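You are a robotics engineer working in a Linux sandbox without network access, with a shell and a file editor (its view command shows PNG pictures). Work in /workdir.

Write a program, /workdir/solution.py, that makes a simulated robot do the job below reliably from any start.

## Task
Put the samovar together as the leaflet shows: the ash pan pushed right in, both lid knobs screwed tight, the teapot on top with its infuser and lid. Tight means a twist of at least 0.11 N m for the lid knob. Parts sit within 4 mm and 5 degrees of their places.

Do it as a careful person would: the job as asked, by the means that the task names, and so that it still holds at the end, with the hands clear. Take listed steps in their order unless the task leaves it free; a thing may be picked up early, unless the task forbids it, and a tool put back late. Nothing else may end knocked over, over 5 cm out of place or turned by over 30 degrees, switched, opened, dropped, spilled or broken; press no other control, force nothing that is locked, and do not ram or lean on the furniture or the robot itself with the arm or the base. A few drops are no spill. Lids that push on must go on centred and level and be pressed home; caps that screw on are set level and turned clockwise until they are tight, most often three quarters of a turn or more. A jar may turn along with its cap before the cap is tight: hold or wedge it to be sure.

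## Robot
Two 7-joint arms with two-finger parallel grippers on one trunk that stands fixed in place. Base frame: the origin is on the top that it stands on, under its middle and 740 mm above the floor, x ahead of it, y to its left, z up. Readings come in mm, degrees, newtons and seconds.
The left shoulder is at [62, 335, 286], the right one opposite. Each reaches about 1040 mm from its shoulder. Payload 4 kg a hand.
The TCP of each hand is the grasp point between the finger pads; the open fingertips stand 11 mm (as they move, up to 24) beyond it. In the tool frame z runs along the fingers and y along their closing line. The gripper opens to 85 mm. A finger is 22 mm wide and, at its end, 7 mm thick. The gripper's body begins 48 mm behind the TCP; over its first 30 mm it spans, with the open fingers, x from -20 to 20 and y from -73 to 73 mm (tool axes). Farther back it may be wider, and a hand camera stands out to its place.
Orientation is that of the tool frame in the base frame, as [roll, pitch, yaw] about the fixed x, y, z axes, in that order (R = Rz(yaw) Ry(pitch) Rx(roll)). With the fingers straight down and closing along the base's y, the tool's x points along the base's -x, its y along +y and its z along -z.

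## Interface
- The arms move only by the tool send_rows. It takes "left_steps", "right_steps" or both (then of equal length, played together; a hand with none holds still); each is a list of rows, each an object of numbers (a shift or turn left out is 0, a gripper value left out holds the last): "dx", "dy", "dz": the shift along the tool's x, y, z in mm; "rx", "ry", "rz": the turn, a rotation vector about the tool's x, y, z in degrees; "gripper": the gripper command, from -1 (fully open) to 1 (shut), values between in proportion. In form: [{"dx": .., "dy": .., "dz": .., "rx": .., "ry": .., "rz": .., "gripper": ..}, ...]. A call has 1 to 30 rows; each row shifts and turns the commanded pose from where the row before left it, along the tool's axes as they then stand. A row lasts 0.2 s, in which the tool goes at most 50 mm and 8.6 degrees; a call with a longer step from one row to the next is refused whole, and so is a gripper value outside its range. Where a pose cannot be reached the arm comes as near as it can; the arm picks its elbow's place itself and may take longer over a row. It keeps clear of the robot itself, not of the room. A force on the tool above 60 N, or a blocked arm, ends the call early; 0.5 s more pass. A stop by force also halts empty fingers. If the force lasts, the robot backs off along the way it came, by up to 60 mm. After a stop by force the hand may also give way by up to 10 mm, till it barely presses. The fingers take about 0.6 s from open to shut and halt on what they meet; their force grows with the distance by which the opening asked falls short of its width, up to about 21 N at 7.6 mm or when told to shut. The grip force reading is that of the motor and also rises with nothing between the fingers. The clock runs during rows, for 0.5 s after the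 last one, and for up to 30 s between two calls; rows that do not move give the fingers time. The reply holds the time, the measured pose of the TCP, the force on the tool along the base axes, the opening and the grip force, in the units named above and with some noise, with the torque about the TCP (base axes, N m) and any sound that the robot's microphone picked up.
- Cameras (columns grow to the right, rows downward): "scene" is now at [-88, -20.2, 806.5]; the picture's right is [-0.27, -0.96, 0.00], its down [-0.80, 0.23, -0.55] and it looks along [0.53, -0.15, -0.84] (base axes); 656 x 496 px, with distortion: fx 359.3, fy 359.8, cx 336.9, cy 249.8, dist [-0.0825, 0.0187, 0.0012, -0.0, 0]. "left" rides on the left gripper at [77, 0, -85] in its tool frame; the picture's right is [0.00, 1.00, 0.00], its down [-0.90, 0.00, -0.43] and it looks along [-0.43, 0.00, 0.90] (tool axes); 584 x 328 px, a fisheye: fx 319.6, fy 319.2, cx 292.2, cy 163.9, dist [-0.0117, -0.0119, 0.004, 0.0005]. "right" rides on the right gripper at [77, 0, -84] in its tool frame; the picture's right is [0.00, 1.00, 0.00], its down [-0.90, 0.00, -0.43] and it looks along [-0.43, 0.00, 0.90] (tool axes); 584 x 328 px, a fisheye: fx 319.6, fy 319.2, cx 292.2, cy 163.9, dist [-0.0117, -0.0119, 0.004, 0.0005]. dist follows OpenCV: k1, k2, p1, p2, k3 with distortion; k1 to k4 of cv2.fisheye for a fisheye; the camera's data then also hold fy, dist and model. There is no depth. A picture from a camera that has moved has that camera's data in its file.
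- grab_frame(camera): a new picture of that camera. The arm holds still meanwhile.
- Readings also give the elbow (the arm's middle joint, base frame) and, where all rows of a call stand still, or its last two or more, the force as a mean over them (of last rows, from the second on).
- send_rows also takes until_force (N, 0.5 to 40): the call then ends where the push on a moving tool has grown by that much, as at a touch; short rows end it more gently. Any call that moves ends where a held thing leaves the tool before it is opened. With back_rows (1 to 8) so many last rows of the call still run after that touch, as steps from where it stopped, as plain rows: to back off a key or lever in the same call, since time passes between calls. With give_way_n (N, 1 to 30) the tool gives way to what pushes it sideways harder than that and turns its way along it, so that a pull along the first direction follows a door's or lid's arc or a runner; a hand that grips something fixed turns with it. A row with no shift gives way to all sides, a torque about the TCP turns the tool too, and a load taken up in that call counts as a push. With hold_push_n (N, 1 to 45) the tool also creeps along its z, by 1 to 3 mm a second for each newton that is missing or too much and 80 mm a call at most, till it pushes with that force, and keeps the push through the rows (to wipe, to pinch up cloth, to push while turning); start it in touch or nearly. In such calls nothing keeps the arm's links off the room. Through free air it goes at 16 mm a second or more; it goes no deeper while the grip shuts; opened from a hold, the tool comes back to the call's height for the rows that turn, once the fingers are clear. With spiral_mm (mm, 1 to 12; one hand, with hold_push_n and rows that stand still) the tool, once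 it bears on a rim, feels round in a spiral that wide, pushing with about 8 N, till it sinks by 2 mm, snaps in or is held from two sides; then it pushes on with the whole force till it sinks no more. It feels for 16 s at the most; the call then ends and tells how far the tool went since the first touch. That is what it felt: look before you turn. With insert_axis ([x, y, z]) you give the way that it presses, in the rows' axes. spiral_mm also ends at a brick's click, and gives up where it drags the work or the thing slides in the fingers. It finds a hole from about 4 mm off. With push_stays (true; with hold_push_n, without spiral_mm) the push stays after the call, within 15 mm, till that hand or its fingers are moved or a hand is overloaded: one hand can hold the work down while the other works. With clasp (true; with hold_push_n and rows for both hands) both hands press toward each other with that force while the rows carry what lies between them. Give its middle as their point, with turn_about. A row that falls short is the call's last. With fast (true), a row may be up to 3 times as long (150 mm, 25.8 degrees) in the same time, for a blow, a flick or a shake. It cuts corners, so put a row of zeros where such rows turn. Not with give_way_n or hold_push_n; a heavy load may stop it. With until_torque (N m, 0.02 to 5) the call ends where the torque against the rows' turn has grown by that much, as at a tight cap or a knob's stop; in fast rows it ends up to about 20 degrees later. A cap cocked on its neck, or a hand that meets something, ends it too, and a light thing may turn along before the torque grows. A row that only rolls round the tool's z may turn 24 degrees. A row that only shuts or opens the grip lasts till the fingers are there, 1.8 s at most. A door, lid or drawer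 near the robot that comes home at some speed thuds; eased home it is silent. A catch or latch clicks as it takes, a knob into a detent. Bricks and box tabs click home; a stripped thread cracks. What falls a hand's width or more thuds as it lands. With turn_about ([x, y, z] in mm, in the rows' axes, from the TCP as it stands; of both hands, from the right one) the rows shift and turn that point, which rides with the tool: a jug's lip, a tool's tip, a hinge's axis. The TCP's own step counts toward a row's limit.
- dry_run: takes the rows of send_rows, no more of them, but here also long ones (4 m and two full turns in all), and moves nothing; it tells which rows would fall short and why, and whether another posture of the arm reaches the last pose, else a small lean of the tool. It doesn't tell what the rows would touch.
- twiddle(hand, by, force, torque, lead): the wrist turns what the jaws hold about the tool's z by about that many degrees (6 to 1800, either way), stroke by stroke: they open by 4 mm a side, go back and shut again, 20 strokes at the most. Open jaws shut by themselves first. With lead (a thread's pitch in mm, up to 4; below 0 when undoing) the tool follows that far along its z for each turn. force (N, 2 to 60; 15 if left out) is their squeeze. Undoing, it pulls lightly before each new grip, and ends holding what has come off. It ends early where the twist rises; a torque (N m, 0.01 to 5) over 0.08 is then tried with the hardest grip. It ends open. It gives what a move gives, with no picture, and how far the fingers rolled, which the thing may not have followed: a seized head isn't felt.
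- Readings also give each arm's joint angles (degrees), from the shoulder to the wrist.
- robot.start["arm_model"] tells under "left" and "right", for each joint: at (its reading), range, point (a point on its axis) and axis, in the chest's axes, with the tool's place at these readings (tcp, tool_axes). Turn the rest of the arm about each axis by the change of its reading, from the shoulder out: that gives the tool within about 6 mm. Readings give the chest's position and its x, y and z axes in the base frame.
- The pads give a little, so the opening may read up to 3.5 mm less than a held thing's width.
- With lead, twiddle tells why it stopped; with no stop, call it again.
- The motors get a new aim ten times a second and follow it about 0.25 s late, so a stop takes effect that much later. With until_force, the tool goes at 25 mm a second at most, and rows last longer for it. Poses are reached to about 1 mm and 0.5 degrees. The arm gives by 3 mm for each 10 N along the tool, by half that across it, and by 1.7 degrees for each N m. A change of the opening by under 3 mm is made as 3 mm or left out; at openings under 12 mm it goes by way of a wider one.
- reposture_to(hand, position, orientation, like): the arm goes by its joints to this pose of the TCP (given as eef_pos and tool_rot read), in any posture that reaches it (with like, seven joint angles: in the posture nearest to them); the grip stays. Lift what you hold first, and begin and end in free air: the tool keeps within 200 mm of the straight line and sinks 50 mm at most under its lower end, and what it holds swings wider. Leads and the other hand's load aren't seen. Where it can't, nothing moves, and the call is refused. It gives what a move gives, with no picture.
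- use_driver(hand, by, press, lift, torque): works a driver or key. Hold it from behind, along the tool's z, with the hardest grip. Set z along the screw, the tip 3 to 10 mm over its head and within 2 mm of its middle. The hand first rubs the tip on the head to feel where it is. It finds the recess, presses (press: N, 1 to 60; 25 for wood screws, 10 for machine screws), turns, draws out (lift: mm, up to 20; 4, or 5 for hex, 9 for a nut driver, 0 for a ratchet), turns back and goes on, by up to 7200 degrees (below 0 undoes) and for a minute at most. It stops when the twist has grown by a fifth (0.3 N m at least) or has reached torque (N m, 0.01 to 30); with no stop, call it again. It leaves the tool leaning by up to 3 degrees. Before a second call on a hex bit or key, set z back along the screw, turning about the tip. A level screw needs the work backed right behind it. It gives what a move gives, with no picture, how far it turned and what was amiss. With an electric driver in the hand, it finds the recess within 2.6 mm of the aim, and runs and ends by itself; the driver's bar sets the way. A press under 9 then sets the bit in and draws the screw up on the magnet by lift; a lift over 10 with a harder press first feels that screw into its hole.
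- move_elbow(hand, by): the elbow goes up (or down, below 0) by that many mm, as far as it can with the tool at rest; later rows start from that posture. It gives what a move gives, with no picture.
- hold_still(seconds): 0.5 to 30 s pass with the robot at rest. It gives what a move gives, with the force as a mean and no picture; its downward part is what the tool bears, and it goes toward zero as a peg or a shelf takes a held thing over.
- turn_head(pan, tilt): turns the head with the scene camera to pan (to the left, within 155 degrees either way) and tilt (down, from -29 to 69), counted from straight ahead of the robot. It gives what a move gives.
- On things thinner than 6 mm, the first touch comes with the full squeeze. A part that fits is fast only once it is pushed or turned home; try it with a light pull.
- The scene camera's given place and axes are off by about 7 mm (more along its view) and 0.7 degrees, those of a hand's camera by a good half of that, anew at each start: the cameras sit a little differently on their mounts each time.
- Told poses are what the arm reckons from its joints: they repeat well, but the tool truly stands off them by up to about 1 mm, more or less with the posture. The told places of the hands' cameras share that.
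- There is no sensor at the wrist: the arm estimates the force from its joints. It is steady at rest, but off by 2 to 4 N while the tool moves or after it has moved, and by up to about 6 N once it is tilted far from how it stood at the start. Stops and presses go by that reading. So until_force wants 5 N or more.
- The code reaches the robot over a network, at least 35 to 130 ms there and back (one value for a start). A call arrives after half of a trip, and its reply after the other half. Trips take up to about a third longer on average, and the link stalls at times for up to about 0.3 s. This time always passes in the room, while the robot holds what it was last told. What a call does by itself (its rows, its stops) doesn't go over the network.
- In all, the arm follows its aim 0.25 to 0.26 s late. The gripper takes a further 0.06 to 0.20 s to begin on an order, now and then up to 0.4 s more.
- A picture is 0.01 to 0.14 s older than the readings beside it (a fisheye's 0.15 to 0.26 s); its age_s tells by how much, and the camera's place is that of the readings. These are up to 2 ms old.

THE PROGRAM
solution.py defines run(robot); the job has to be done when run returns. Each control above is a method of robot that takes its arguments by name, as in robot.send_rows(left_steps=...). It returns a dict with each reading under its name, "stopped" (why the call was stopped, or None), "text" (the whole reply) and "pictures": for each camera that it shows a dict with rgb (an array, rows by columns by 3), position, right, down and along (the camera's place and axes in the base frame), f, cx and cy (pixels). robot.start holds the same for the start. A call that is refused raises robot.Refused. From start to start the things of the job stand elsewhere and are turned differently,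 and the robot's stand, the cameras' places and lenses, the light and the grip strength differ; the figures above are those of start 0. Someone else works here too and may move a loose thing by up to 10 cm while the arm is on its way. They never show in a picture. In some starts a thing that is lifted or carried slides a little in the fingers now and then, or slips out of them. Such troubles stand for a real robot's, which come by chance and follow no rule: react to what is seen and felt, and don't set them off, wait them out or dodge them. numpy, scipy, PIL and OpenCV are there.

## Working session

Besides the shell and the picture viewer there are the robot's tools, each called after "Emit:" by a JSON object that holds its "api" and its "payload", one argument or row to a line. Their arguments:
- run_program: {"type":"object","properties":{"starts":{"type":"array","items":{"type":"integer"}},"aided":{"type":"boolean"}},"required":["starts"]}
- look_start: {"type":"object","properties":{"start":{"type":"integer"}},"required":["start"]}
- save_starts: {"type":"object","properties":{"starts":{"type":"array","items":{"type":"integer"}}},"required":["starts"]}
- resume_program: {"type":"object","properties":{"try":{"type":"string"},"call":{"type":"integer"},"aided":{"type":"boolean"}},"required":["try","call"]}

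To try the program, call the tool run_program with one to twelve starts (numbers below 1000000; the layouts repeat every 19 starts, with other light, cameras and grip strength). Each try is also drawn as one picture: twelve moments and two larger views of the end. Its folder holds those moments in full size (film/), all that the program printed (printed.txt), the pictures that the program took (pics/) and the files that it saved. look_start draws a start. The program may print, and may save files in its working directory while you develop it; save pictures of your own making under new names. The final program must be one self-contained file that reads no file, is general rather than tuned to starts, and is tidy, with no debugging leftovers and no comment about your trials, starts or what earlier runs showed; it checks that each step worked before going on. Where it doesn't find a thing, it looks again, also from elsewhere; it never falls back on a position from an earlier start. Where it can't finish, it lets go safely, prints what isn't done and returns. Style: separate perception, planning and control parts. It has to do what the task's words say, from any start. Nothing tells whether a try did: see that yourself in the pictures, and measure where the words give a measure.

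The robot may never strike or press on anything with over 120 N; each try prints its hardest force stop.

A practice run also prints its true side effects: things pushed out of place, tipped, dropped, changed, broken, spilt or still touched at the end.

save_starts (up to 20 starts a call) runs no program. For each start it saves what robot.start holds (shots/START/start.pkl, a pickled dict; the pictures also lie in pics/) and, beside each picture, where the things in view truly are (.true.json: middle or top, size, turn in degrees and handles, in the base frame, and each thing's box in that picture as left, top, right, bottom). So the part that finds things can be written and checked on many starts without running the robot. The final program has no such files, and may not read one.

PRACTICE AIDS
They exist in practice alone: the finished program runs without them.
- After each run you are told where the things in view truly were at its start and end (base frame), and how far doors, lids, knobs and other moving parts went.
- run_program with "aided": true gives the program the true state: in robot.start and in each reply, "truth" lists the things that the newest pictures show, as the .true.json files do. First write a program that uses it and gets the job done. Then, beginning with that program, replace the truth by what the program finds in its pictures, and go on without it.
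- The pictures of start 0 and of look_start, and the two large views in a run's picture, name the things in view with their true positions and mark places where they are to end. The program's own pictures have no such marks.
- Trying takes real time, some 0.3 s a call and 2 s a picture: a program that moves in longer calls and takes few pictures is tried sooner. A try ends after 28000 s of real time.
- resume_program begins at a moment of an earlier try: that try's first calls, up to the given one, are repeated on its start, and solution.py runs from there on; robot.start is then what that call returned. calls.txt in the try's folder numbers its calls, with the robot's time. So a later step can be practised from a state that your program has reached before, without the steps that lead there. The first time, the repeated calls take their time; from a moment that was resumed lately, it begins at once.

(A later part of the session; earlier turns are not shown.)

```bash
cd /workdir && cat src/f_vision.py
```

```text
from e_camera import *  # DEV


class Faces:
    """Samples of one thing's surface that a picture should show, and the share of the thing that they are."""

    def __init__(self, picture, things, name):
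        shape, T = SHAPES[kind_of(name)], things[name]
        corners = picture.project(apply(T, shape.skin))
        low, high = corners.min(0) - 2, corners.max(0) + 2
        self.step = max(1.0, np.sqrt(np.prod(high - low) / 1000))
        pixels = np.mgrid[low[0]:high[0]:self.step, low[1]:high[1]:self.step].reshape(2, -1).T
        rays = picture.rays(pixels)
        depth, material, _ = shape.cast(apply(inverse(T), picture.eye), rays @ T[:3, :3])
        hit = np.flatnonzero(np.isfinite(depth))
        others = {each: pose for each, pose in things.items() if each != name}
        seen = hit[(cast_all(others, picture.eye, rays[hit])[0] > depth[hit] - 2) & picture.shows_at(pixels[hit], depth[hit])]
        self.points, self.pixels = picture.eye + rays[seen] * depth[seen, None], pixels[seen]
        self.material, self.share = material[seen], len(seen) / max(len(hit), 1)
        self.area = len(seen) * self.step ** 2


class Edges:
    """Samples of one thing's edges that a picture should show."""

    def __init__(self, picture, things, name, spacing=None):
        shape, T, eye = SHAPES[kind_of(name)], things[name], picture.eye
        size = picture.pixel_size(apply(T, shape.centre))
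        points, tangents = shape.edges(apply(inverse(T), eye), size * (spacing or np.clip(shape.radius / size / 20, 1.5, 4)))
        points, tangents = apply(T, points), tangents @ T[:3, :3].T
        sides = np.cross(unit(points - eye), tangents)
        keep = picture.shows(points) & (np.linalg.norm(sides, axis=1) > 0.3)
        points, tangents, sides = points[keep], tangents[keep], unit(sides[keep])
        rays = unit(np.vstack([unit(points - eye) + way * sides for way in (-3e-4, 3e-4)]))
        depth, material, normal, _ = (np.array(np.split(each, 2)) for each in cast_all(things, eye, rays))
        depth = depth - np.linalg.norm(points - eye, axis=1)
        sharp = (np.abs(depth[0] - depth[1]) > 3) | (material[0] != material[1])
        keep = (depth.max(0) > -1.5) & (np.abs(depth.min(0)) < 5) & (sharp | (np.sum(normal[0] * normal[1], 1) < 0.7))
        self.materials, self.worth = material[:, keep], np.where(sharp, CONTRAST[material[0], material[1]], 0.15)[keep]
        self.lay(picture, points[keep], tangents[keep])

    def lay(self, picture, points, tangents):
        """Finds where the samples lie in the picture and how they run there."""
        self.picture, self.points, self.pixels = picture, points, picture.project(points)
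        sides = unit(np.cross(points - picture.eye, tangents))
        self.along = unit(picture.project(points + 0.01 * tangents) - self.pixels)
        across = (picture.project(points + 0.01 * sides) - self.pixels) / 0.01
        across -= self.along * np.sum(across * self.along, 1, keepdims=True)
        self.across, self.slopes = unit(across), sides * np.linalg.norm(across, axis=1, keepdims=True)
        self.direction = np.round(np.arctan2(across[:, 1], across[:, 0]) * 6 / np.pi).astype(int) % 6

    def matches(self, reach):
        """Where steps in colour lie across each sample, in pixels, and how much each looks like that edge."""
        picture, s = self.picture, np.arange(-reach - 1.5, reach + 1.51, 0.5)
        line = self.pixels[:, None] + self.across[:, None] * s[:, None]
        lines = np.array([sample(picture.light, line + k * self.along[:, None]) for k in (-1, 0, 1)])
        light = lines.mean(0)
        step = np.linalg.norm(light[:, 2:] - light[:, :-2], axis=2)
        slant = np.linalg.norm(lines[2] - lines[0], axis=2)[:, 3:-3] / 2
        before, peak, after = step[:, 1:-3], step[:, 2:-2], step[:, 3:-1]
        strength = (peak - slant) / (light[:, 3:-3].mean(2) + 0.005) ** 0.55
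        shown = picture.shows_at(line[:, 3:-3], np.linalg.norm(self.points - picture.eye, axis=1)[:, None])
        strength *= (peak >= before) & (peak > after) & shown
        tint = sample(picture.tints, line)
        colours = suits(tint[:, :-6], self.materials[0, :, None]) + suits(tint[:, 6:], self.materials[1, :, None])
        offsets = s[3:-3] + np.clip(0.25 * (before - after) / np.minimum(before - 2 * peak + after, -1e-9), -0.3, 0.3)
        return offsets, np.clip((strength - 0.03) / 0.2, 0, 2) ** 0.7 * (0.3 + 0.35 * colours)

    def rates(self, pivot):
        """How many pixels the samples move for each shift and turn of the pivot's frame."""
        turning = np.radians(np.cross(self.points - pivot[:3, 3], self.slopes))
        return np.hstack([self.slopes @ pivot[:3, :3], turning @ pivot[:3, :3]])


class PadEdges(Edges):
    """Samples of the edges of the finger pads, as the hand's own camera sees them."""

    def __init__(self, picture):
        lines = PAD_LINES + (0, picture.opening / 2, finger_tip(picture.opening))
        lines = apply(picture.tool, np.vstack([lines, lines * (1, -1, 1)]))
        points, tangents = along_lines(lines, 1.0)
        self.materials, self.worth = np.full((2, len(points)), ANY), np.ones(len(points))
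        self.lay(picture.unmasked(), points, tangents)


@dataclass
class Group:
    """Things that move as one, and how far they may be off in shifts and turns of the pivot's frame."""
    names: list
    pivot: np.ndarray
    freedom: tuple
    focus: float = np.inf  # edges farther than this from the pivot count little


def screw(x):
    return pose(x[:3], Rotation.from_rotvec(x[3:], degrees=True).as_matrix())


def adjust(pictures, things, groups, reaches=(5, 2.5), mount=np.zeros(6)):
    """Moves the first group, and the others within it, till their edges lie on those in the pictures.

    Given a freedom, the camera's mount moves too.
    """
    spread, start, whole = np.concatenate([*(group.freedom for group in groups), mount]) + 1e-4, things, groups[0]
    x, mounted = np.zeros(len(spread)), [picture.T for picture in pictures]
    for reach in reaches:
        rows = []
        for picture, name in itertools.product(pictures, whole.names):
            edges = Edges(picture, things, name)
            J = np.hstack([*(edges.rates(group.pivot) * (name in group.names) for group in groups), -edges.rates(picture.T)])
            found, strength = edges.matches(reach)
            near = np.exp(-np.sum((edges.points - whole.pivot[:3, 3]) ** 2, 1) / whole.focus ** 2)
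            rows.append((J, found + (J @ x)[:, None], strength, edges.worth * (0.05 + near)))
        for picture in (picture for picture in pictures if mount.any() and picture.tool is not None):
            edges = PadEdges(picture)
            J = np.hstack([np.zeros((len(edges.points), len(x) - 6)), -edges.rates(picture.T)])
            found, strength = edges.matches(min(reach, 3))
            found, strength = (np.pad(each, ((0, 0), (0, rows[0][1].shape[1] - strength.shape[1]))) for each in
                               np.broadcast_arrays(found, strength))
            rows.append((J, found + (J @ x)[:, None], strength, edges.worth))
        J, offsets, strengths, worth = map(np.concatenate, zip(*rows))
        for width in np.geomspace(reach * 0.7, 0.6, 10):
            odds = strengths * np.exp(-0.5 * ((offsets - (J @ x)[:, None]) / width) ** 2)
            odds *= (worth / (odds.sum(1) + 0.15))[:, None]
            x = np.linalg.solve(J.T @ (J * odds.sum(1)[:, None]) + np.diag(spread ** -2.0), J.T @ np.sum(odds * offsets, 1))
        things = dict(start)
        for group, motion in reversed(list(zip(groups, x.reshape(-1, 6)))):
            things.update({name: group.pivot @ screw(motion) @ inverse(group.pivot) @ things[name] for name in group.names})
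        for picture, T in zip(pictures, mounted):
            picture.T = T @ screw(x[-6:])
    return things


@dataclass
class Verdict:
    """How much of a thing is in view, and how well its edges and colours agree with the picture."""
    share: float
    edges: float
    colours: float
    area: float = 1e-3  # in pixels

    @property
    def quality(self):
        return self.edges * self.colours

    @property
    def refuted(self):
        """Colours count for little where little shows, as that lies in the shade or the glow of what hides the rest."""
        return self.edges * self.colours ** min(1, self.share / 0.6) < 0.35

    @property
    def found(self):
        return self.share > 0.35 and self.quality > 0.5 + 0.15 * (1 - self.share)


def judge(picture, things, name):
    faces, edges = Faces(picture, things, name), Edges(picture, things, name)
    if len(faces.points) < 10 or len(edges.points) < 10:
        return Verdict(0.0, 0.0, 0.0)
    offsets, strengths = edges.matches(2.0)
    support = np.minimum(2 * strengths, 1) * np.exp(-0.5 * (offsets / 1.2) ** 2)
    colours = suits(sample(picture.tints, faces.pixels), faces.material)
    return Verdict(faces.share, np.average(support.max(1), weights=edges.worth), colours.mean(), faces.area)


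def judge_together(picture, things, names):
    verdicts = np.array([astuple(judge(picture, things, name)) for name in names])
    alone = {name: things[name] for name in names}
    whole = sum(Faces(picture.unmasked(), alone, name).area for name in names)
    area = verdicts[:, 3]
    return Verdict(area.sum() / (whole + 1), *np.average(verdicts[:, 1:3], 0, area), area.sum())


def best_fit(pictures, things, name, trials, enough=1.0):
    """Fits a thing from several starts, each with a handicap, a pose and a group; returns the best merit and its pose."""
    best = -1.0, None
    for handicap, T, group in trials:
        if best[0] < enough - handicap:
            fitted = adjust(pictures, {**things, name: T}, [group], (7, 3, 2))
            verdicts = [judge(picture, fitted, name) for picture in pictures]
            merit = np.average([each.quality for each in verdicts], weights=[each.share + 1e-3 for each in verdicts]) - handicap
            best = max(best, (merit, fitted[name]), key=first)
    return best


def edge_maps(picture):
    """For each of six directions and each pixel, what speaks for an edge."""
    smooth = cv2.GaussianBlur(picture.rgb, (0, 0), 0.7)
    dx, dy = (cv2.Sobel(smooth, -1, *way, scale=1 / 8) / (smooth.mean(2, keepdims=True) + 0.2) for way in ((1, 0), (0, 1)))
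    steps = [np.abs(dx * np.cos(a) + dy * np.sin(a)).max(2) for a in np.arange(6, dtype=np.float32) * np.pi / 6]
    return np.array([cv2.GaussianBlur(np.clip(18 * (step - across) - 0.2, 0, 1.3), (0, 0), 0.8) - 0.25
                     for step, across in zip(steps, steps[3:] + steps[:3])])


def shift_to_pads(pictures):
    """The shift of a hand's camera, in its own frame, with which the pads are where its pictures show them."""
    picture, edges = pictures[0], PadEdges(pictures[0])
    maps = np.sum([edge_maps(each) for each in pictures], 0)
    shifts = np.mgrid[-10:10.1:0.8, -10:10.1:0.8, -15:15.1:1.5].reshape(3, -1).T
    pixels = picture.project(edges.points - (shifts @ picture.T[:3, :3].T)[:, None])
    scores = sum(sample(maps[i], pixels[:, edges.direction == i]).sum(1) for i in range(6))
    return pose(shifts[scores.argmax()])


SEEDS = dict(boiler=2, lid=2, infuser=8, knob=5, handle=5)


class Evidence:
    """For each pixel, what speaks for each material and for edges of six directions, beyond the things known."""

    def __init__(self, picture, world):
        self.picture = picture
        self.likely = np.array([likelihood(picture.tints, material) for material in range(ANY)])
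        self.known = np.logaddexp(self.likely[TABLE], -2.5)
        T, half = world.table
        top = apply(T, np.mgrid[-1:1:40j, -1:1:40j, 0:1].reshape(3, -1).T * [*(half - 8), 0])
        self.clear = picture.open & picture.silhouette([top])
        self.steps, self.stack = edge_maps(picture), None
        for name, T in in_sight(world.things):
            self.explain(name, T)

    def explain(self, name, T):
        covered = self.picture.outline_of(SHAPES[kind_of(name)], T, 1)
        if name == "block":
            self.known[covered] = np.logaddexp(self.likely[WOOD][covered], -2.5)
            self.steps[:, covered] *= 0.5
        else:
            self.clear &= ~covered
        self.stack = None

    def at(self, channels, pixels):
        if self.stack is None:
            self.stack = np.concatenate([np.clip((self.likely - self.known) / 2, -1, 1), self.steps]) * self.clear
            self.stack[[STEEL, CREAM]] = 0
            self.stack[:, [0, -1]] = self.stack[:, :, [0, -1]] = 0
        height, width = self.clear.shape
        columns, rows = (np.clip(pixels[..., i] + 0.5, 0, end - 1).astype(np.int32) for i, end in enumerate((width, height)))
        return self.stack.ravel()[(channels * height + rows) * width + columns]

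    def samples(self, things):
        """Points on the faces and edges of these things, what should show there, and how much that counts."""
        picture, samples = self.picture.unmasked(), []
        for name in things:
            faces = Faces(picture, things, name)
            edges, plain = Edges(picture, things, name, 1.5 * faces.step), faces.material < ANY
            samples += [(faces.points[plain], faces.material[plain], np.full(plain.sum(), faces.step ** 2)),
                        (edges.points, ANY + edges.direction, 5 * edges.worth * faces.step)]
        return map(np.concatenate, zip(*samples))

    def outskirts(self, samovar):
        """The score of what stands out from the boiler's round body."""
        points, channels, weights = self.samples(samovar)
        beyond = np.linalg.norm((points - samovar["boiler"][:3, 3])[:, :2], axis=1) > 76
        return self.at(channels, self.picture.project(points)) @ (weights * beyond)

    def slide_group(self, things, step, count):
        """The best of the shifts of these things that lie on a level grid, after its score."""
        picture, (points, channels, weights) = self.picture, self.samples(things)
        offsets = step * np.mgrid[-count:count + 1, -count:count + 1].reshape(2, -1).T
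        pixels = picture.project(points)
        rates = np.array([(picture.project(points + axis) - pixels).ravel() for axis in (X, Y)])
        scores = self.at(channels, pixels + (offsets @ rates).reshape(len(offsets), -1, 2)) @ weights
        return scores.max(), np.append(offsets[scores.argmax()], 0)

    def slide(self, kind, T, step, count):
        """The best of the poses that lie on a level grid about T, after its score."""
        score, offset = self.slide_group({kind: T}, step, count)
        return score, moved(T, offset)

    def best_near(self, kind, rest, spot):
        """The best pose of a part that rests in that way near a spot on its floor, after its score."""
        shape, size, upright = SHAPES[kind], self.picture.pixel_size(spot), rest[0] % 180 == rest[1] % 180 == 0
        period = 360 if not upright else 0 if REPEATS[kind] == ROUND else 360 / REPEATS[kind]
        span = 0.6 * shape.radius + 6
        step, bulky = max(1.3 * size, span / 10), upright and kind in ("boiler", "lid", "teapot")
        rounds = [(np.arange(0, period, 60 if bulky else 20), step, int(span / step) + 1), ([-7, 0, 7], step / 2.5, 4)]
        rounds += [(np.arange(0, period, 10), step / 6, 1)] * bulky + [([-3, 0, 3], step / 6, 3)]
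        score, T = 0.0, resting(kind, rest, spot[0], spot[1], 0, spot[2])
        for yaws, step, count in rounds:
            about = pose(T[:3, 3] if bulky else apply(T, shape.centre))
            tries = [self.slide(kind, about @ turn(Z, yaw) @ inverse(about) @ T, step, count) for yaw in (yaws if period else [0])]
            score, T = max(tries, key=first)
            if score < 0:
                break
        return score, T

    def grounded(self, kind, T, floor):
        """The pose moved along the line of sight till the part touches that floor."""
        ray = apply(T, SHAPES[kind].centre) - self.picture.eye
        return moved(T, ray * (floor - lowest(kind, T)) / ray[2])

    def tip_to_fit(self, kind, T, floor):
        """Tips a part this way and that for as long as its score grows; returns the score and the pose."""
        best, centre, size = (-np.inf, T), pose(SHAPES[kind].centre), self.picture.pixel_size(T[:3, 3])
        for angle in (12, 12, 8, 8, 5, 3):
            tipped = [best[1] @ centre @ turn(axis, sense * angle) @ inverse(centre) for axis in (X, Y, Z) for sense in (1, -1)]
            best = max([best] + [self.slide(kind, self.grounded(kind, each, floor), size, 4) for each in tipped], key=first)
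        return best

    def seeds(self, kind, world):
        """Spots on the table or the block where the part's colours gather."""
        shape, (T, half), cell = SHAPES[kind], world.table, 4.0
        grid = apply(T, np.mgrid[-half[0]:half[0]:cell, -half[1]:half[1]:cell, 0:1].transpose(1, 2, 3, 0)[:, :, 0])
        grid[..., 2] = world.floor(grid)
        pixels = self.picture.project(grid + shape.centre[2] * Z)
        signs = np.maximum(0, np.max([self.at(material, pixels) for material in SIGNS[kind]], 0))
        busy = np.maximum(0, np.max([self.at(ANY + direction, pixels) for direction in range(6)], 0))
        signs, busy = (ndimage.gaussian_filter(each, shape.radius / cell / 3.5) for each in (signs, busy))
        signs *= np.minimum(1, 12 * busy)
        peaks = (signs == ndimage.maximum_filter(signs, int(1.5 * shape.radius / cell) | 1)) & (signs > 0.05)
        return grid[peaks][np.argsort(-signs[peaks])]


def best_facing(evidences, world, boiler):
    """The boiler's pose, turned so that its tap and its plinth are where the pictures show them."""
    def score(T):
        return sum(each.outskirts(world.samovar(T)) * each.picture.pixel_size(T[:3, 3]) for each in evidences)

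    return max((boiler @ turn(Z, yaw) for yaw in range(0, 360, 4)), key=score)


def level_group(world, name, slack=8.0, yaw=10.0):
    """A thing on its own, free to shift and turn on its floor."""
    return Group([name], pose(world.middle(name)), (slack, slack, 0, 0, 0, yaw))


def resting_poses(evidence, world, name, spot, rests):
    """Yields the poses that fit best for a thing that rests near a spot in one of these ways."""
    kind, picture = kind_of(name), evidence.picture
    for rest, floor in itertools.product(rests, world.floors_about(spot, 20)):
        score, T = evidence.best_near(kind, rest, picture.on_level(picture.project(spot), floor))
        for flip in FLIPS.get(kind, [0]) if score > 0 else []:
            there = world.changed(**{name: T @ turn(Z, flip)})
            yield adjust([picture], there.things, [level_group(there, name)], (4, 2))[name]


def leaning_poses(evidence, world, name, spot):
    """Yields the poses that fit best for a part that lies anyhow near a spot."""
    kind = kind_of(name)
    rough = sorted((evidence.best_near(kind, rest, spot) for rest in RESTS[kind] + all_rests(kind)), key=first)[-6:]
    for _, T in sorted((evidence.tip_to_fit(kind, T, spot[2]) for score, T in rough if score > 0), key=first)[-3:]:
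        there = world.changed(**{name: T})
        yield adjust([evidence.picture], there.things, [Group([name], pose(there.middle(name)), (3, 3, 0.5, 4, 4, 4))], (5, 3, 2))[name]


def discover(picture, world, names, fallen=()):
    """Looks all over the table for these things, and returns the poses of those that it finds."""
    evidence, found, world = Evidence(picture, world), {}, world.changed()

    def appraise(name, poses, handicap=0.0):
        for T in poses:
            verdict = judge(picture, {**world.things, name: T}, name)
            verdict.edges -= handicap
            if verdict.found and world.has_place(name, T):
                yield verdict.quality, T

    def candidates(name):
        kind, offers = kind_of(name), []
        spots = evidence.seeds(kind, world)[:SEEDS.get(kind, 3)]
        for spot in spots:
            offers += appraise(name, resting_poses(evidence, world, name, spot, RESTS[kind][:None if kind in (*fallen, "knob") else 1]))
        for spot in spots[:2] if kind in fallen and kind in GRIPS and picture.camera != "scene" else ():
            if all(quality < 0.72 for quality, _ in offers):
                offers += appraise(name, leaning_poses(evidence, world, name, spot), 0.08)
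        return [(evidence.slide(kind, T, 0.0, 0)[0] * quality ** 2, name, T) for quality, T in offers]

    for batch in (["boiler"], ["lid", "block", "teapot"], ["ring", "potlid", "pan", "insert"], ["infuser", "knob", "handle"]):
        for _ in range(2):
            wanted = {kind_of(name): name for name in reversed(names) if kind_of(name) in batch and name not in found}
            offers = sorted((offer for name in wanted.values() for offer in candidates(name)), key=first, reverse=True)
            for _, name, T in offers:
                if name not in found and world.has_place(name, T):
                    found[name] = world.things[name] = T
                    evidence.explain(name, T)
            if not offers:
                break
    return found


def find_leaflet(pictures, world):
    """Where the leaflet's rows of drawings match best: how many of the twelve do, and its pose."""
    panels = np.array([(x, y, 0) for y in (220, 131, 40) for x in (-147, -49, 49, 147)])
    hues = np.array([1, 1, 1, 1, 1, 1, 1, 1, -1, -1, 1, 1])
    marks = apply(LEAFLET_FACE, panels[:, None] + [(-8, -8, 0), (8, -8, 0), (0, 8, 0), (-44, 0, 0), (44, 0, 0)])
    layers = []
    for picture in pictures:
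        shown = picture.open & ~np.any([picture.outline_of(SHAPES[kind_of(name)], T, 2) for name, T in in_sight(world.things)
                                        if name != "leaflet"], 0)
        layers.append(np.dstack([picture.tints[..., 0], suits(picture.tints, CREAM), shown]).astype(np.float32))

    def match(spots, R):
        scores = []
        for picture, layer in zip(pictures, layers):
            red, paper, shown = np.moveaxis(sample(layer, picture.project(spots[:, None, None] + marks @ R.T)), -1, 0)
            ink = np.clip(hues * (red[..., :3].mean(-1) - red[..., 3:].mean(-1)) / (0.09 + 0.04 * hues), 0, 1)
            facing = (picture.eye - spots - R @ LEAFLET_FACE[:3, 3]) @ R @ LEAFLET_FACE[:3, 2] > 30
            scores.append((1.5 * ink * paper[..., 3:].min(-1) - 0.5) * shown.min(-1) * facing[:, None])
        total = np.sum(scores, (0, 2))
        return total.max(), np.max(scores, 0)[total.argmax()].sum(), pose(spots[total.argmax()], R)

    T, half = world.table
    back = np.mgrid[100 - half[0]:half[0] - 100:16, 0:half[1] - 60:16, 0:1].reshape(3, -1).T
    best = max((match(apply(T, back * side), T[:3, :3] @ rotation(Z, 90 - 90 * side + yaw))
                for side in (1, -1) for yaw in range(-42, 43, 6)), key=first)[2]
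    near = np.mgrid[-20:21:4, -20:21:4, 0:1].reshape(3, -1).T + best[:3, 3]
    return max((match(near, best[:3, :3] @ rotation(Z, yaw)) for yaw in range(-6, 7)), key=first)[1:]
```

```bash
cd /workdir && cat src/f_watch.py; cat /tmp/t.py
```

```text
from f_vision import *  # DEV

NAMES = ["boiler", "block"] + [seat.name for seat in SEATS]
HAND_MOUNT = np.array([2.5, 2.5, 4.5, 0.4, 0.4, 0.4])
HEAD_MOUNT = np.array([6, 6, 9, 0.8, 0.8, 0.8])


class Watcher:
    """Keeps the world up to date from pictures."""

    def __init__(self):
        self.world = World()
        self.mounts, self.whites = {}, {}
        self.grain = {}  # for each thing, the size of a pixel where it was last measured
        self.lost, self.fallen = set(), set()
        self.vacant = np.empty((0, 3))  # places where a thing was looked for in vain; only a close look may overrule that
        self.drawings = 0.0  # how many of the leaflet's drawings were made out
        self.spots = np.mgrid[-200:1200:35, -900:900:35, 12:13].reshape(3, -1).T.astype(float)
        self.searched = np.zeros(len(self.spots), bool)

    def picture(self, camera, data, bodies):
        """A picture with the robot masked out. Each body holds an arm's balls, its tool's pose and its opening."""
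        picture = Picture(camera, data, self.mounts.get(camera, np.eye(4)))
        for hand, (balls, tool, opening) in bodies.items():
            picture.hide_balls(balls[:14] if hand == camera else balls)
            if hand == camera:
                picture.tool, picture.opening = tool, opening
                if hand not in self.mounts:
                    self.mounts[hand] = shift_to_pads([picture])
                    picture.T = picture.told @ self.mounts[hand]
                picture.hide_fingers()
        if self.world.table is not None:
            picture.balance(self.world, self.whites.get(camera))
            self.whites[camera] = picture.white
        return picture

    def missing(self):
        return [name for name in NAMES[1:] if name not in self.world.things or name in self.lost]

    def note(self, picture, name, T):
        self.world.things[name] = T
        self.grain[name] = picture.pixel_size(self.world.middle(name))
        self.lost.discard(name)

    def doubt(self, name):
        """Has the next close look make out anew which way up a thing lies."""
        self.grain[name] = max(self.grain[name], 1.0)

    def lose(self, name):
        self.lost.add(name)
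        self.world.fitted.discard(name)
        self.fallen.add(kind_of(name))
        self.searched[:] = False

    def read_room(self, pictures):
        """Finds the table, the larger things, the leaflet and the wall."""
        world = self.world
        world.table = find_table([picture for picture in pictures if picture.camera == "scene"])
        for picture in pictures:
            picture.balance(world)
            wanted = [name for name in ("boiler", "lid") if name not in world.things]
            for name, T in discover(picture, world, wanted).items() if wanted else ():
                self.note(picture, name, T)
        self.drawings, world.things["leaflet"] = find_leaflet(pictures, world)
        world.things["wall"] = wall_behind(world.table, world.things["leaflet"])

    def sight_boiler(self, picture):
        """Finds the boiler anew, before anything is fitted to it."""
        found = discover(picture, World(table=self.world.table), ["boiler"])
        if found and picture.pixel_size(found["boiler"][:3, 3]) < 0.8 * self.grain.get("boiler", np.inf):
            self.note(picture, "boiler", found["boiler"])
        return bool(found)

    def calibrate_hand(self, pictures):
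        """Finds how a hand's camera sits on its mount from several views of the boiler, and which way that faces."""
        bare = World(table=self.world.table)
        mount = self.mounts[pictures[0].camera] @ shift_to_pads(pictures)
        for picture in pictures:
            picture.T = picture.told @ mount
            picture.hide_fingers()
        evidences = [Evidence(picture, bare) for picture in pictures]
        boiler = [Group(["boiler"], self.world.things["boiler"], (8, 8, 0, 0, 0, 5))]
        things = adjust(pictures, {"boiler": boiler[0].pivot}, boiler, (12, 6), HAND_MOUNT)
        T = best_facing(evidences, bare.changed(**things), things["boiler"])
        things = adjust(pictures, {"boiler": T}, boiler, (6, 4, 2), HAND_MOUNT)
        if np.median([judge(picture, things, "boiler").quality for picture in pictures]) < 0.45:
            raise Trouble("the views of the boiler don't agree")
        self.mounts[pictures[0].camera] = inverse(pictures[0].told) @ pictures[0].T
        self.note(pictures[-1], "boiler", things["boiler"])

    def calibrate_head(self, pictures):
        """Finds how the scene camera sits from the things that the hands have seen; forgets what only it has seen."""
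        picture, world = pictures[-1], self.world
        found = discover(picture, World(table=world.table), ["boiler"])
        if found:
            ways = [apply(T, (0, 0, 120)) - picture.eye for T in (found["boiler"], world.things["boiler"])]
            picture.T = pose(picture.eye, swing(*ways) @ picture.T[:3, :3])
        self.world = world = world.changed(**{name: None for name, grain in self.grain.items() if grain > 1.8})
        adjust([picture], world.things, [Group(list(set(NAMES) & set(world.things)), np.eye(4), np.zeros(6))], (6, 3, 2), HEAD_MOUNT)
        self.mounts["scene"] = inverse(picture.told) @ picture.T
        for each in pictures:
            each.T = each.told @ self.mounts["scene"]

    def review(self, picture):
        """Checks the loose things that a picture shows, and looks in it for those that are missing."""
        world, absent, sought = self.world, set(), self.missing()
        if Faces(picture, {"boiler": world.things["boiler"]}, "boiler").share > 0.6:
            things, verdict = self.fit_samovar(picture, world)
            if verdict.share > 0.4 and (verdict.quality < 0.25 or gap(things["boiler"], world.things["boiler"])[0] > 12):
                self.lose("boiler")
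                raise Trouble("the samovar is not where it was")
        for name in set(NAMES[1:]) - {*world.fitted, *sought}:
            finer = self.grain[name] / picture.pixel_size(world.middle(name))
            if Faces(picture, world.things, name).share > (0.35 if finer > 1.5 else 0.6):
                things = adjust([picture], world.things, [level_group(world, name, 3, 4)], (4, 2))
                verdict = judge(picture, things, name)
                if verdict.quality < 0.3:
                    absent.add(name)
                if name in absent or finer > 1.5 or (finer > 0.8 and not verdict.found):
                    sought.append(name)
                elif finer > 0.8:
                    self.note(picture, name, things[name])
        found = discover(picture, world.changed(**dict.fromkeys(sought)), sought, self.fallen) if sought else {}
        for name, T in found.items():
            middle = apply(T, SHAPES[kind_of(name)].centre)
            if picture.camera != "scene" or not (cdist([middle], self.vacant) < 20).any():
                alikes = [each for each in sought if kind_of(each) == kind_of(name)]
                name = min(alikes, key=lambda each: self.strangeness(each, middle, each in absent))
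                self.note(picture, name, T)
                sought.remove(name)
        for name in absent.intersection(sought):
            self.vacant = np.vstack([self.vacant, world.middle(name)])
            self.lose(name)
        spots, rays = self.spots, unit(self.spots - picture.eye)
        distance = np.linalg.norm(spots - picture.eye, axis=1)
        self.searched |= picture.shows(spots) & (distance < 520) & (cast_all(world.things, picture.eye, rays)[0] > distance - 40)

    def strangeness(self, name, middle, absent):
        """How unlikely it is that the thing seen there is the one of that name."""
        if name not in self.world.things:
            return 60.0
        distance = np.linalg.norm(middle - self.world.middle(name))
        return min(distance, 50.0) if absent or name in self.lost else distance

    def spot_to_search(self, name):
        """Where to look next for a thing; None when all of the table has been searched."""
        left = ~self.searched & (self.world.inside_table(self.spots) > 0)
        left &= self.world.changed(**{name: None}).room(self.spots[:, None], 0.0) > 5
        if not left.any():
            return None
        likely = self.world.middle(name if name in self.world.things else "boiler")
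        spots = self.spots[left]
        worth = np.exp(-cdist(spots, spots, "sqeuclidean") / 130 ** 2) @ np.exp(-np.linalg.norm(spots - likely, axis=1) / 150)
        return spots[worth.argmax()]

    def give_up_on(self, spot):
        self.searched |= np.linalg.norm(self.spots - spot, axis=1) < 80

    def measure(self, pictures, name):
        """Measures a part from close by."""
        world, kind = self.world, kind_of(name)
        if name in world.fitted:
            return self.inspect(pictures, SEAT_OF[name])
        T = world.things[name]
        steady = T[2, 2] > 0.999 and abs(T[2, 3]) < 1
        group = Group([name], pose(world.middle(name)), (3, 3, 0, 0, 0, 6) if steady else (3, 3, 1.5, 3, 3, 6))
        things = adjust(pictures, world.things, [group], (6, 3, 2))
        verdicts = [judge(picture, things, name) for picture in pictures]
        if not any(verdict.found for verdict in verdicts) or any(v.share > 0.5 and v.quality < 0.3 for v in verdicts):
            self.lose(name)
            raise Trouble(f"the {kind} is not where it was")
        self.note(pictures[-1], name, things[name])

    def fit_samovar(self, picture, world, focus=None):
        """The things of a world with its samovar laid on the picture, most closely about a point, and how well it lies."""
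        names = list(world.samovar())
        groups = [Group(names, world.things["boiler"], (5, 5, 0, 0, 0, 3))]
        for loose in world.fitted & {"lid", "teapot"}:
            play = 0.0 if "ring" in names else 0.5
            knobs = [name for name in world.fitted if SEAT_OF[name].thread and SEAT_OF[name].on == loose]
            groups.append(Group([loose, *knobs], world.things[loose], (play, play, 0, 0, 0, 2)))
        things = adjust([picture], world.things, groups, (7, 3))
        if focus is not None:
            things = adjust([picture], things, [Group(names, pose(focus), (0.7, 0.7, 0, 0, 0, 0), 45.0)], (2,))
        return things, judge_together(picture, things, names)

    def follow_samovar(self, picture, focus):
        """Measures the boiler and all that is fitted to it, if the picture shows enough of them."""
        things, verdict = self.fit_samovar(picture, self.world, focus)
        if verdict.share > 0.2 and verdict.refuted:
            self.lose("boiler")
            raise Trouble("the samovar is not where it was")
        if verdict.share > 0.2 or (verdict.edges > 0.5 and gap(things["boiler"], self.world.things["boiler"])[0] < 3):
            self.world.things.update(things)

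    def follow_turn(self, picture, point):
        """Measures how the samovar has turned about the point at which it was gripped."""
        names = list(self.world.samovar())
        things = adjust([picture], self.world.things, [Group(names, pose(point), (0.7, 0.7, 0, 0, 0, 3))], (7, 3, 2))
        if judge_together(picture, things, names).quality > 0.35:
            self.world.things.update(things)

    def sight_samovar(self, picture):
        """Looks for the samovar near where it was, and tells whether it was found."""
        world, T = self.world, self.world.things["boiler"]
        evidence = Evidence(picture, world.changed(**dict.fromkeys(world.samovar())))
        for step, count in (10, 14), (3, 6), (1.5, 3):
            T = moved(T, evidence.slide_group(world.samovar(T), step, count)[1])
        T = self.fit_samovar(picture, world.changed(**world.samovar(T)))[0]["boiler"]
        things, verdict = self.fit_samovar(picture, world.changed(**world.samovar(best_facing([evidence], world, T))))
        if verdict.found:
            world.things.update(things)
        return verdict.found

    def in_fingers(self, picture, name, tool, held):
        """How the part in the fingers lies in the tool's frame, given that it may have sunk or swung between them."""
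        pads, T = frame(apply(tool, 15 * Z), tool[:3, 1], -Z), tool @ held
        sunk, swung = (Group([name], pads, (4, 0, 0.4, 4 * (name in ("lid", "teapot")), 0, angle)) for angle in (0, 8))
        trials = [(0.1 * bool(drop), moved(T, drop * pads[:3, 0]), sunk) for drop in (0, 5, 10, 15, -5)]
        trials += [(0.15 + 0.05 * bool(drop or angle), pads @ shift(drop) @ turn(Z, angle) @ inverse(pads) @ T, swung)
                   for drop in (0, 6) for angle in (0, 12, -12, 25, -25)]
        merit, seen = best_fit([picture], self.world.things, name, trials, 0.8)
        return inverse(tool) @ seen if merit > 0.35 else held

    def inspect(self, pictures, seat):
        """Measures a part at its seat, as level if that explains the pictures."""
        world, name = self.world, seat.name
        goal, pivot = world.goal(seat), pose(world.middle(name))
        T, level = upright(world.things[name], goal[2, 3]), Group([name], pivot, (2, 2, 0, 0, 0, 4))
        if name == "pan":
            starts = [goal @ shift(y=-out) for out in range(0, 60, 6)]
        elif REPEATS[kind_of(name)] < ROUND:
            starts = [T @ turn(Z, sign * yaw) for yaw in (4, 8, 13, 20) for sign in (1, -1)]
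        else:
            starts = [goal]
        merit, T = best_fit(pictures, world.things, name, [(0.0, T, level)] + [(0.03, each, level) for each in starts], 0.85)
        anyhow = Group([name], pivot, (2, 2, 2, 4, 4, 4))
        askew = best_fit(pictures, world.things, name, [(0.15, each, anyhow) for each in (T, moved(goal, 5 * Z), world.things[name])], 0.85)
        merit, T = max((merit, T), askew, key=first)
        if merit < 0.3:
            self.lose(name)
            raise Trouble(f"the {name} is not at its seat")
        self.note(pictures[-1], name, T)
        if seat.thread and world.is_fast(seat):
            world.turn_lid_with(seat)
from rp import *
ims=[]
for run,name,lo,hi in (('025_start145','pan',130,166),('025_start149','lid',221,240),('025_start139','teapot',494,505)):
    R=Run(run);k=0
    for c in R.cases('review'):
        n=c[1][0]
        if lo<=n<=hi and R.L[n][1]['camera']!='scene' and k<5:
            w,ps,a=R.case(c);p=ps[0];t=R.truth(n,name)
            if not t or not p.shows(np.array([t[0]['centre']]))[0]: continue
            k+=1;t0=time.time();f=discover(p,w.world.changed(**{name:None}),[name],[name])
            if f:
                th={**w.world.things,**f};v=judge(p,th,name);ims.append(crop(p,th,name,200,str(n)))
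                print(n,name,(apply(f[name],SHAPES[name].centre)-t[0]['centre']).round(1),round(angle_between(f[name][:3,2],Z)),t[0]['tilt'],'%.2f %.2f %.0fs'%(v.share,v.quality,time.time()-t0))
            else:
                print(n,name,'none %.0fs'%(time.time()-t0));ims.append(crop(p,{name:resting(name,(0,0),*t[0]['centre'][:2])},name,200,'%d none'%n))
sheet(ims,6)
```

```bash
cd /workdir && cat src/a_base.py src/b_shape.py
```

```text
"""Assembles the samovar as its leaflet shows.

Lengths are in mm, angles in degrees and poses are 4 x 4 matrices in the base frame.
The file has five parts: geometry, models, perception, planning and control; the job comes last.
"""
import copy
import itertools
from collections import Counter
from dataclasses import astuple, dataclass, field, replace

import cv2
import numpy as np
from numpy.linalg import inv as inverse
from scipy import ndimage
from scipy.sparse.csgraph import dijkstra
from scipy.spatial.distance import cdist
from scipy.spatial.transform import Rotation

# ======================================================================================
# Geometry
# ======================================================================================

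X, Y, Z = np.eye(3)
HANDS = ("left", "right")


class Trouble(Exception):
    """A step did not go as planned."""


def first(items):
    return items[0]


def unit(v):
    v = np.asarray(v, float)
    return v / (np.linalg.norm(v, axis=-1, keepdims=True) + 1e-12)


def wrap(angle, period=360.0):
    return (angle + period / 2) % period - period / 2


def rotation(axis, angle):
    return Rotation.from_rotvec(unit(axis) * angle, degrees=True).as_matrix()


def rotvec(R):
    return Rotation.from_matrix(R).as_rotvec(degrees=True)


def pose(p=(0, 0, 0), R=None):
    T = np.eye(4)
    T[:3, 3] = p
    if R is not None:
        T[:3, :3] = R
    return T


def shift(x=0.0, y=0.0, z=0.0):
    return pose((x, y, z))


def turn(axis, angle):
    return pose(R=rotation(axis, angle))


def apply(T, points):
    return np.asarray(points, float) @ T[:3, :3].T + T[:3, 3]


def moved(T, v):
    """T shifted by v in the base frame."""
    return pose(T[:3, 3] + v, T[:3, :3])


def heading(v):
    return float(np.degrees(np.arctan2(v[1], v[0])))


def angle_between(a, b):
    return float(np.degrees(np.arccos(np.clip(unit(a) @ unit(b), -1, 1))))


def gap(A, B):
    """Distance and angle between two poses."""
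    return np.linalg.norm(A[:3, 3] - B[:3, 3]), np.linalg.norm(rotvec(A[:3, :3].T @ B[:3, :3]))


def between(A, B, s):
    R = A[:3, :3] @ Rotation.from_rotvec(s * rotvec(A[:3, :3].T @ B[:3, :3]), degrees=True).as_matrix()
    return pose(A[:3, 3] + s * (B[:3, 3] - A[:3, 3]), R)


def frame(p, z, x):
    """The pose at p with that z axis and its x axis as near to x as can be."""
    z = unit(z)
    x = unit(x - z * (z @ x))
    return pose(p, np.column_stack([x, np.cross(z, x), z]))


def swing(a, b):
    """The least rotation that takes direction a to direction b."""
    return rotation(np.cross(a, b), angle_between(a, b))


def upright(T, z):
    """T set straight and brought to that height."""
    return pose([*T[:2, 3], z], swing(T[:3, 2], Z) @ T[:3, :3])
from a_base import *  # DEV

# ======================================================================================
# Models
# ======================================================================================

TABLE, COPPER, BRASS, WOOD, TEAL, BLACK, BROWN, IRON, STEEL, CREAM, HOLLOW, ANY = range(12)


class Shape:
    """Turned and boxy pieces that rays can be cast at and whose edges can be listed."""

    def __init__(self):
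        self.cones, self.discs, self.rings, self.boxes, self.lines = [], [], [], [], []

    def lathe(self, profile, origin=(0, 0, 0), axis=Z):
        """Adds a turned piece. Each profile point (r, h, material) gives the material up to the next one."""
        line = [*origin, *unit(axis)]
        for (r0, h0, material), (r1, h1, _) in zip(profile, profile[1:]):
            if abs(h1 - h0) < 1e-6:
                self.discs.append([*line, h0, min(r0, r1), max(r0, r1), material])
            else:
                self.cones.append([*line, h0, h1, r0, r1, material])
        self.rings += [[*line, h, r] for r, h in dict.fromkeys(point[:2] for point in profile) if r > 0]
        return self

    def tube(self, points, radii, material):
        for a, b, r0, r1 in zip(points, points[1:], radii, radii[1:]):
            d = np.subtract(b, a)
            n = np.linalg.norm(d)
            self.lathe([(0, 0, material), (r0, 0, material), (r1, n, material), (0, n, material)], a, d)
        return self

    def box(self, low, high, material, T=np.eye(4)):
        T, half = T @ pose(np.add(low, high) / 2), np.abs(np.subtract(high, low)) / 2
        self.boxes.append([*T[:3, 3], *T[:3, :3].ravel(), *half, material])
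        corners = list(itertools.product((-1, 1), repeat=3))
        self.lines += [apply(T, half * [a, b]) for a, b in itertools.combinations(corners, 2) if np.dot(a, b) == 1]
        return self

    def done(self):
        self.cones, self.discs = np.reshape(self.cones, (-1, 11)), np.reshape(self.discs, (-1, 10))
        self.rings, self.boxes = np.reshape(self.rings, (-1, 8)), np.reshape(self.boxes, (-1, 16))
        self.lines = np.reshape(self.lines, (-1, 2, 3))
        self.hull = np.vstack([self.ring_points(8.0)[0], self.lines.reshape(-1, 3)])
        self.centre = (self.hull.min(0) + self.hull.max(0)) / 2
        self.radius = np.linalg.norm(self.hull - self.centre, axis=1).max()
        skin = np.vstack([self.hull, self.edges(self.centre + 1.0, 8.0)[0]])
        self.skin = skin[np.unique(np.round(skin / 9.0), axis=0, return_index=True)[1]]
        return self

    def lumps(self):
        """Sets of points whose convex hulls together make up the shape."""
        a = np.linspace(0, 2 * np.pi, 24, endpoint=False)[:, None]
        for cone in self.cones[self.cones[:, 7] > self.cones[:, 6]]:
            axes = frame(cone[:3], cone[3:6], np.array([0.13, 0.98, 0.17]))
            yield apply(axes, np.vstack([r * (np.cos(a) * X + np.sin(a) * Y) + h * Z for h, r in cone[6:10].reshape(2, 2).T]))
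        for lines in self.lines.reshape(-1, 12, 2, 3):
            yield np.linspace(lines[:, 0], lines[:, 1], 5).reshape(-1, 3)

    def distance(self, points):
        """How far the points lie outside; hollows count as solid."""
        d = np.full(len(points), np.inf)
        cones = self.cones[self.cones[:, 7] > self.cones[:, 6]]
        if len(cones):
            o, a, h0, h1, r0, r1 = cones[:, :3], cones[:, 3:6], *cones[:, 6:10].T
            h = points @ a.T - np.sum(o * a, 1)
            r = np.sqrt(np.abs(np.sum(points ** 2, 1)[:, None] - 2 * points @ o.T + np.sum(o * o, 1) - h ** 2))
            h, r, dh, dr = h - h0, r - r0, h1 - h0, r1 - r0
            t = np.clip((r * dr + h * dh) / (dr ** 2 + dh ** 2), 0, 1)
            side, end = np.hypot(r - t * dr, h - t * dh), np.maximum(-h, h - dh)
            d = np.where(r < dr * np.clip(h / dh, 0, 1), np.maximum(end, -side), side).min(1)
        for box in self.boxes:
            out = np.abs((points - box[:3]) @ box[3:12].reshape(3, 3)) - box[12:15]
            d = np.minimum(d, np.linalg.norm(np.maximum(out, 0), axis=1) + np.minimum(out.max(1), 0))
        return d

    def ring_points(self, spacing):
        counts = np.maximum(8, 2 * np.pi * self.rings[:, 7] / spacing).astype(int)
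        ring = np.repeat(self.rings, counts, axis=0)
        a = 2 * np.pi * fractions(counts)[:, None]
        u = unit(np.cross(ring[:, 3:6], [0.13, 0.98, 0.17]))
        v = np.cross(ring[:, 3:6], u)
        centres = ring[:, :3] + ring[:, 3:6] * ring[:, 6:7]
        return centres + ring[:, 7:] * (np.cos(a) * u + np.sin(a) * v), np.cos(a) * v - np.sin(a) * u

    def edges(self, eye, spacing):
        """Points and directions of all that may show as an edge from the eye."""
        o, a, h0, h1, r0, r1 = self.cones[:, :3], self.cones[:, 3:6], *self.cones[:, 6:10].T
        h = np.sum((eye - o) * a, 1)
        out = eye - o - a * h[:, None]
        cos = (r0 + (r1 - r0) * (h - h0) / (h1 - h0)) / (np.linalg.norm(out, axis=1) + 1e-9)
        lines, seen = [self.lines], np.abs(cos) < 1
        for side in (1, -1):
            w = unit(out) * cos[:, None] + side * np.cross(a, unit(out)) * np.sqrt(np.maximum(0, 1 - cos ** 2))[:, None]
            ends = [o + a * height[:, None] + w * r[:, None] for height, r in ((h0, r0), (h1, r1))]
            lines.append(np.stack(ends, 1)[seen])
        return [np.vstack(both) for both in zip(self.ring_points(spacing), along_lines(np.vstack(lines), spacing))]

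    def cast(self, eye, rays):
        """Distance, material and normal of the first surface that each ray meets."""
        depth, material, normal = np.full(len(rays), np.inf), np.full(len(rays), ANY), np.zeros((len(rays), 3))
        ahead = self.centre - eye
        near = np.flatnonzero(ahead @ ahead - np.maximum(0, rays @ ahead) ** 2 < (self.radius + 1) ** 2)
        with np.errstate(divide="ignore", invalid="ignore"):
            for pieces, meet in ((self.cones, self.meet_cones), (self.discs, self.meet_discs),
                                 (self.boxes, self.meet_boxes)):
                if len(pieces) and len(near):
                    t, index, n = meet(eye, rays[near])
                    first = t < depth[near]
                    at = near[first]
                    depth[at], material[at], normal[at] = t[first], pieces[index[first], -1], n[first]
        return depth, material, normal * -np.sign(np.sum(normal * rays, 1))[:, None]

    def meet_cones(self, eye, rays):
        o, a, h0, h1, r0, r1 = eye - self.cones[:, :3], self.cones[:, 3:6], *self.cones[:, 6:10].T
        slope, h, rate = (r1 - r0) / (h1 - h0), np.sum(o * a, 1), rays @ a.T
        r = r0 + slope * (h - h0)
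        A, B = 1 - rate ** 2 * (1 + slope ** 2), rays @ o.T - rate * (h + r * slope)
        root = np.sqrt(B ** 2 - A * (np.sum(o * o, 1) - h ** 2 - r ** 2))
        both = np.stack([(-B - root) / A, (-B + root) / A])
        height = h + both * rate
        t, index = first_hit(np.where((both > 0) & ((height - h0) * (height - h1) <= 0), both, np.inf).min(0))
        hit, a = o[index] + rays * t[:, None], a[index]
        return t, index, unit(unit(hit - a * np.sum(hit * a, 1)[:, None]) - a * slope[index, None])

    def meet_discs(self, eye, rays):
        o, a, h0, r0, r1 = eye - self.discs[:, :3], self.discs[:, 3:6], *self.discs[:, 6:9].T
        t = (h0 - np.sum(o * a, 1)) / (rays @ a.T)
        square = np.sum(o * o, 1) + 2 * t * (rays @ o.T) + t ** 2 - h0 ** 2
        t, index = first_hit(np.where((t > 0) & (square >= r0 ** 2) & (square <= r1 ** 2), t, np.inf))
        return t, index, a[index]

    def meet_boxes(self, eye, rays):
        R, half = self.boxes[:, 3:12].reshape(-1, 3, 3), self.boxes[:, 12:15]
        o = np.einsum("bi,bij->bj", eye - self.boxes[:, :3], R)
        d = (rays @ R.transpose(1, 0, 2).reshape(3, -1)).reshape(len(rays), -1, 3) + 1e-12
        enter, leave = (-np.sign(d) * half - o) / d, (np.sign(d) * half - o) / d
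        t = enter.max(2)
        t, index = first_hit(np.where((t > 0) & (t < leave.min(2)), t, np.inf))
        return t, index, R[index, :, enter[np.arange(len(rays)), index].argmax(1)]


def fractions(counts):
    """For runs of these lengths, how far along its run each element lies."""
    return (np.arange(counts.sum()) - np.repeat(np.cumsum(counts) - counts, counts) + 0.5) / np.repeat(counts, counts)


def along_lines(lines, spacing):
    """Evenly spaced points on lines that are given by their ends, and the lines' directions there."""
    counts = np.round(np.linalg.norm(lines[:, 1] - lines[:, 0], axis=1) / spacing).astype(int)
    line = np.repeat(lines, counts, axis=0)
    way = line[:, 1] - line[:, 0]
    return line[:, 0] + way * fractions(counts)[:, None], unit(way)


def first_hit(t):
    return t.min(1), t.argmin(1)
```

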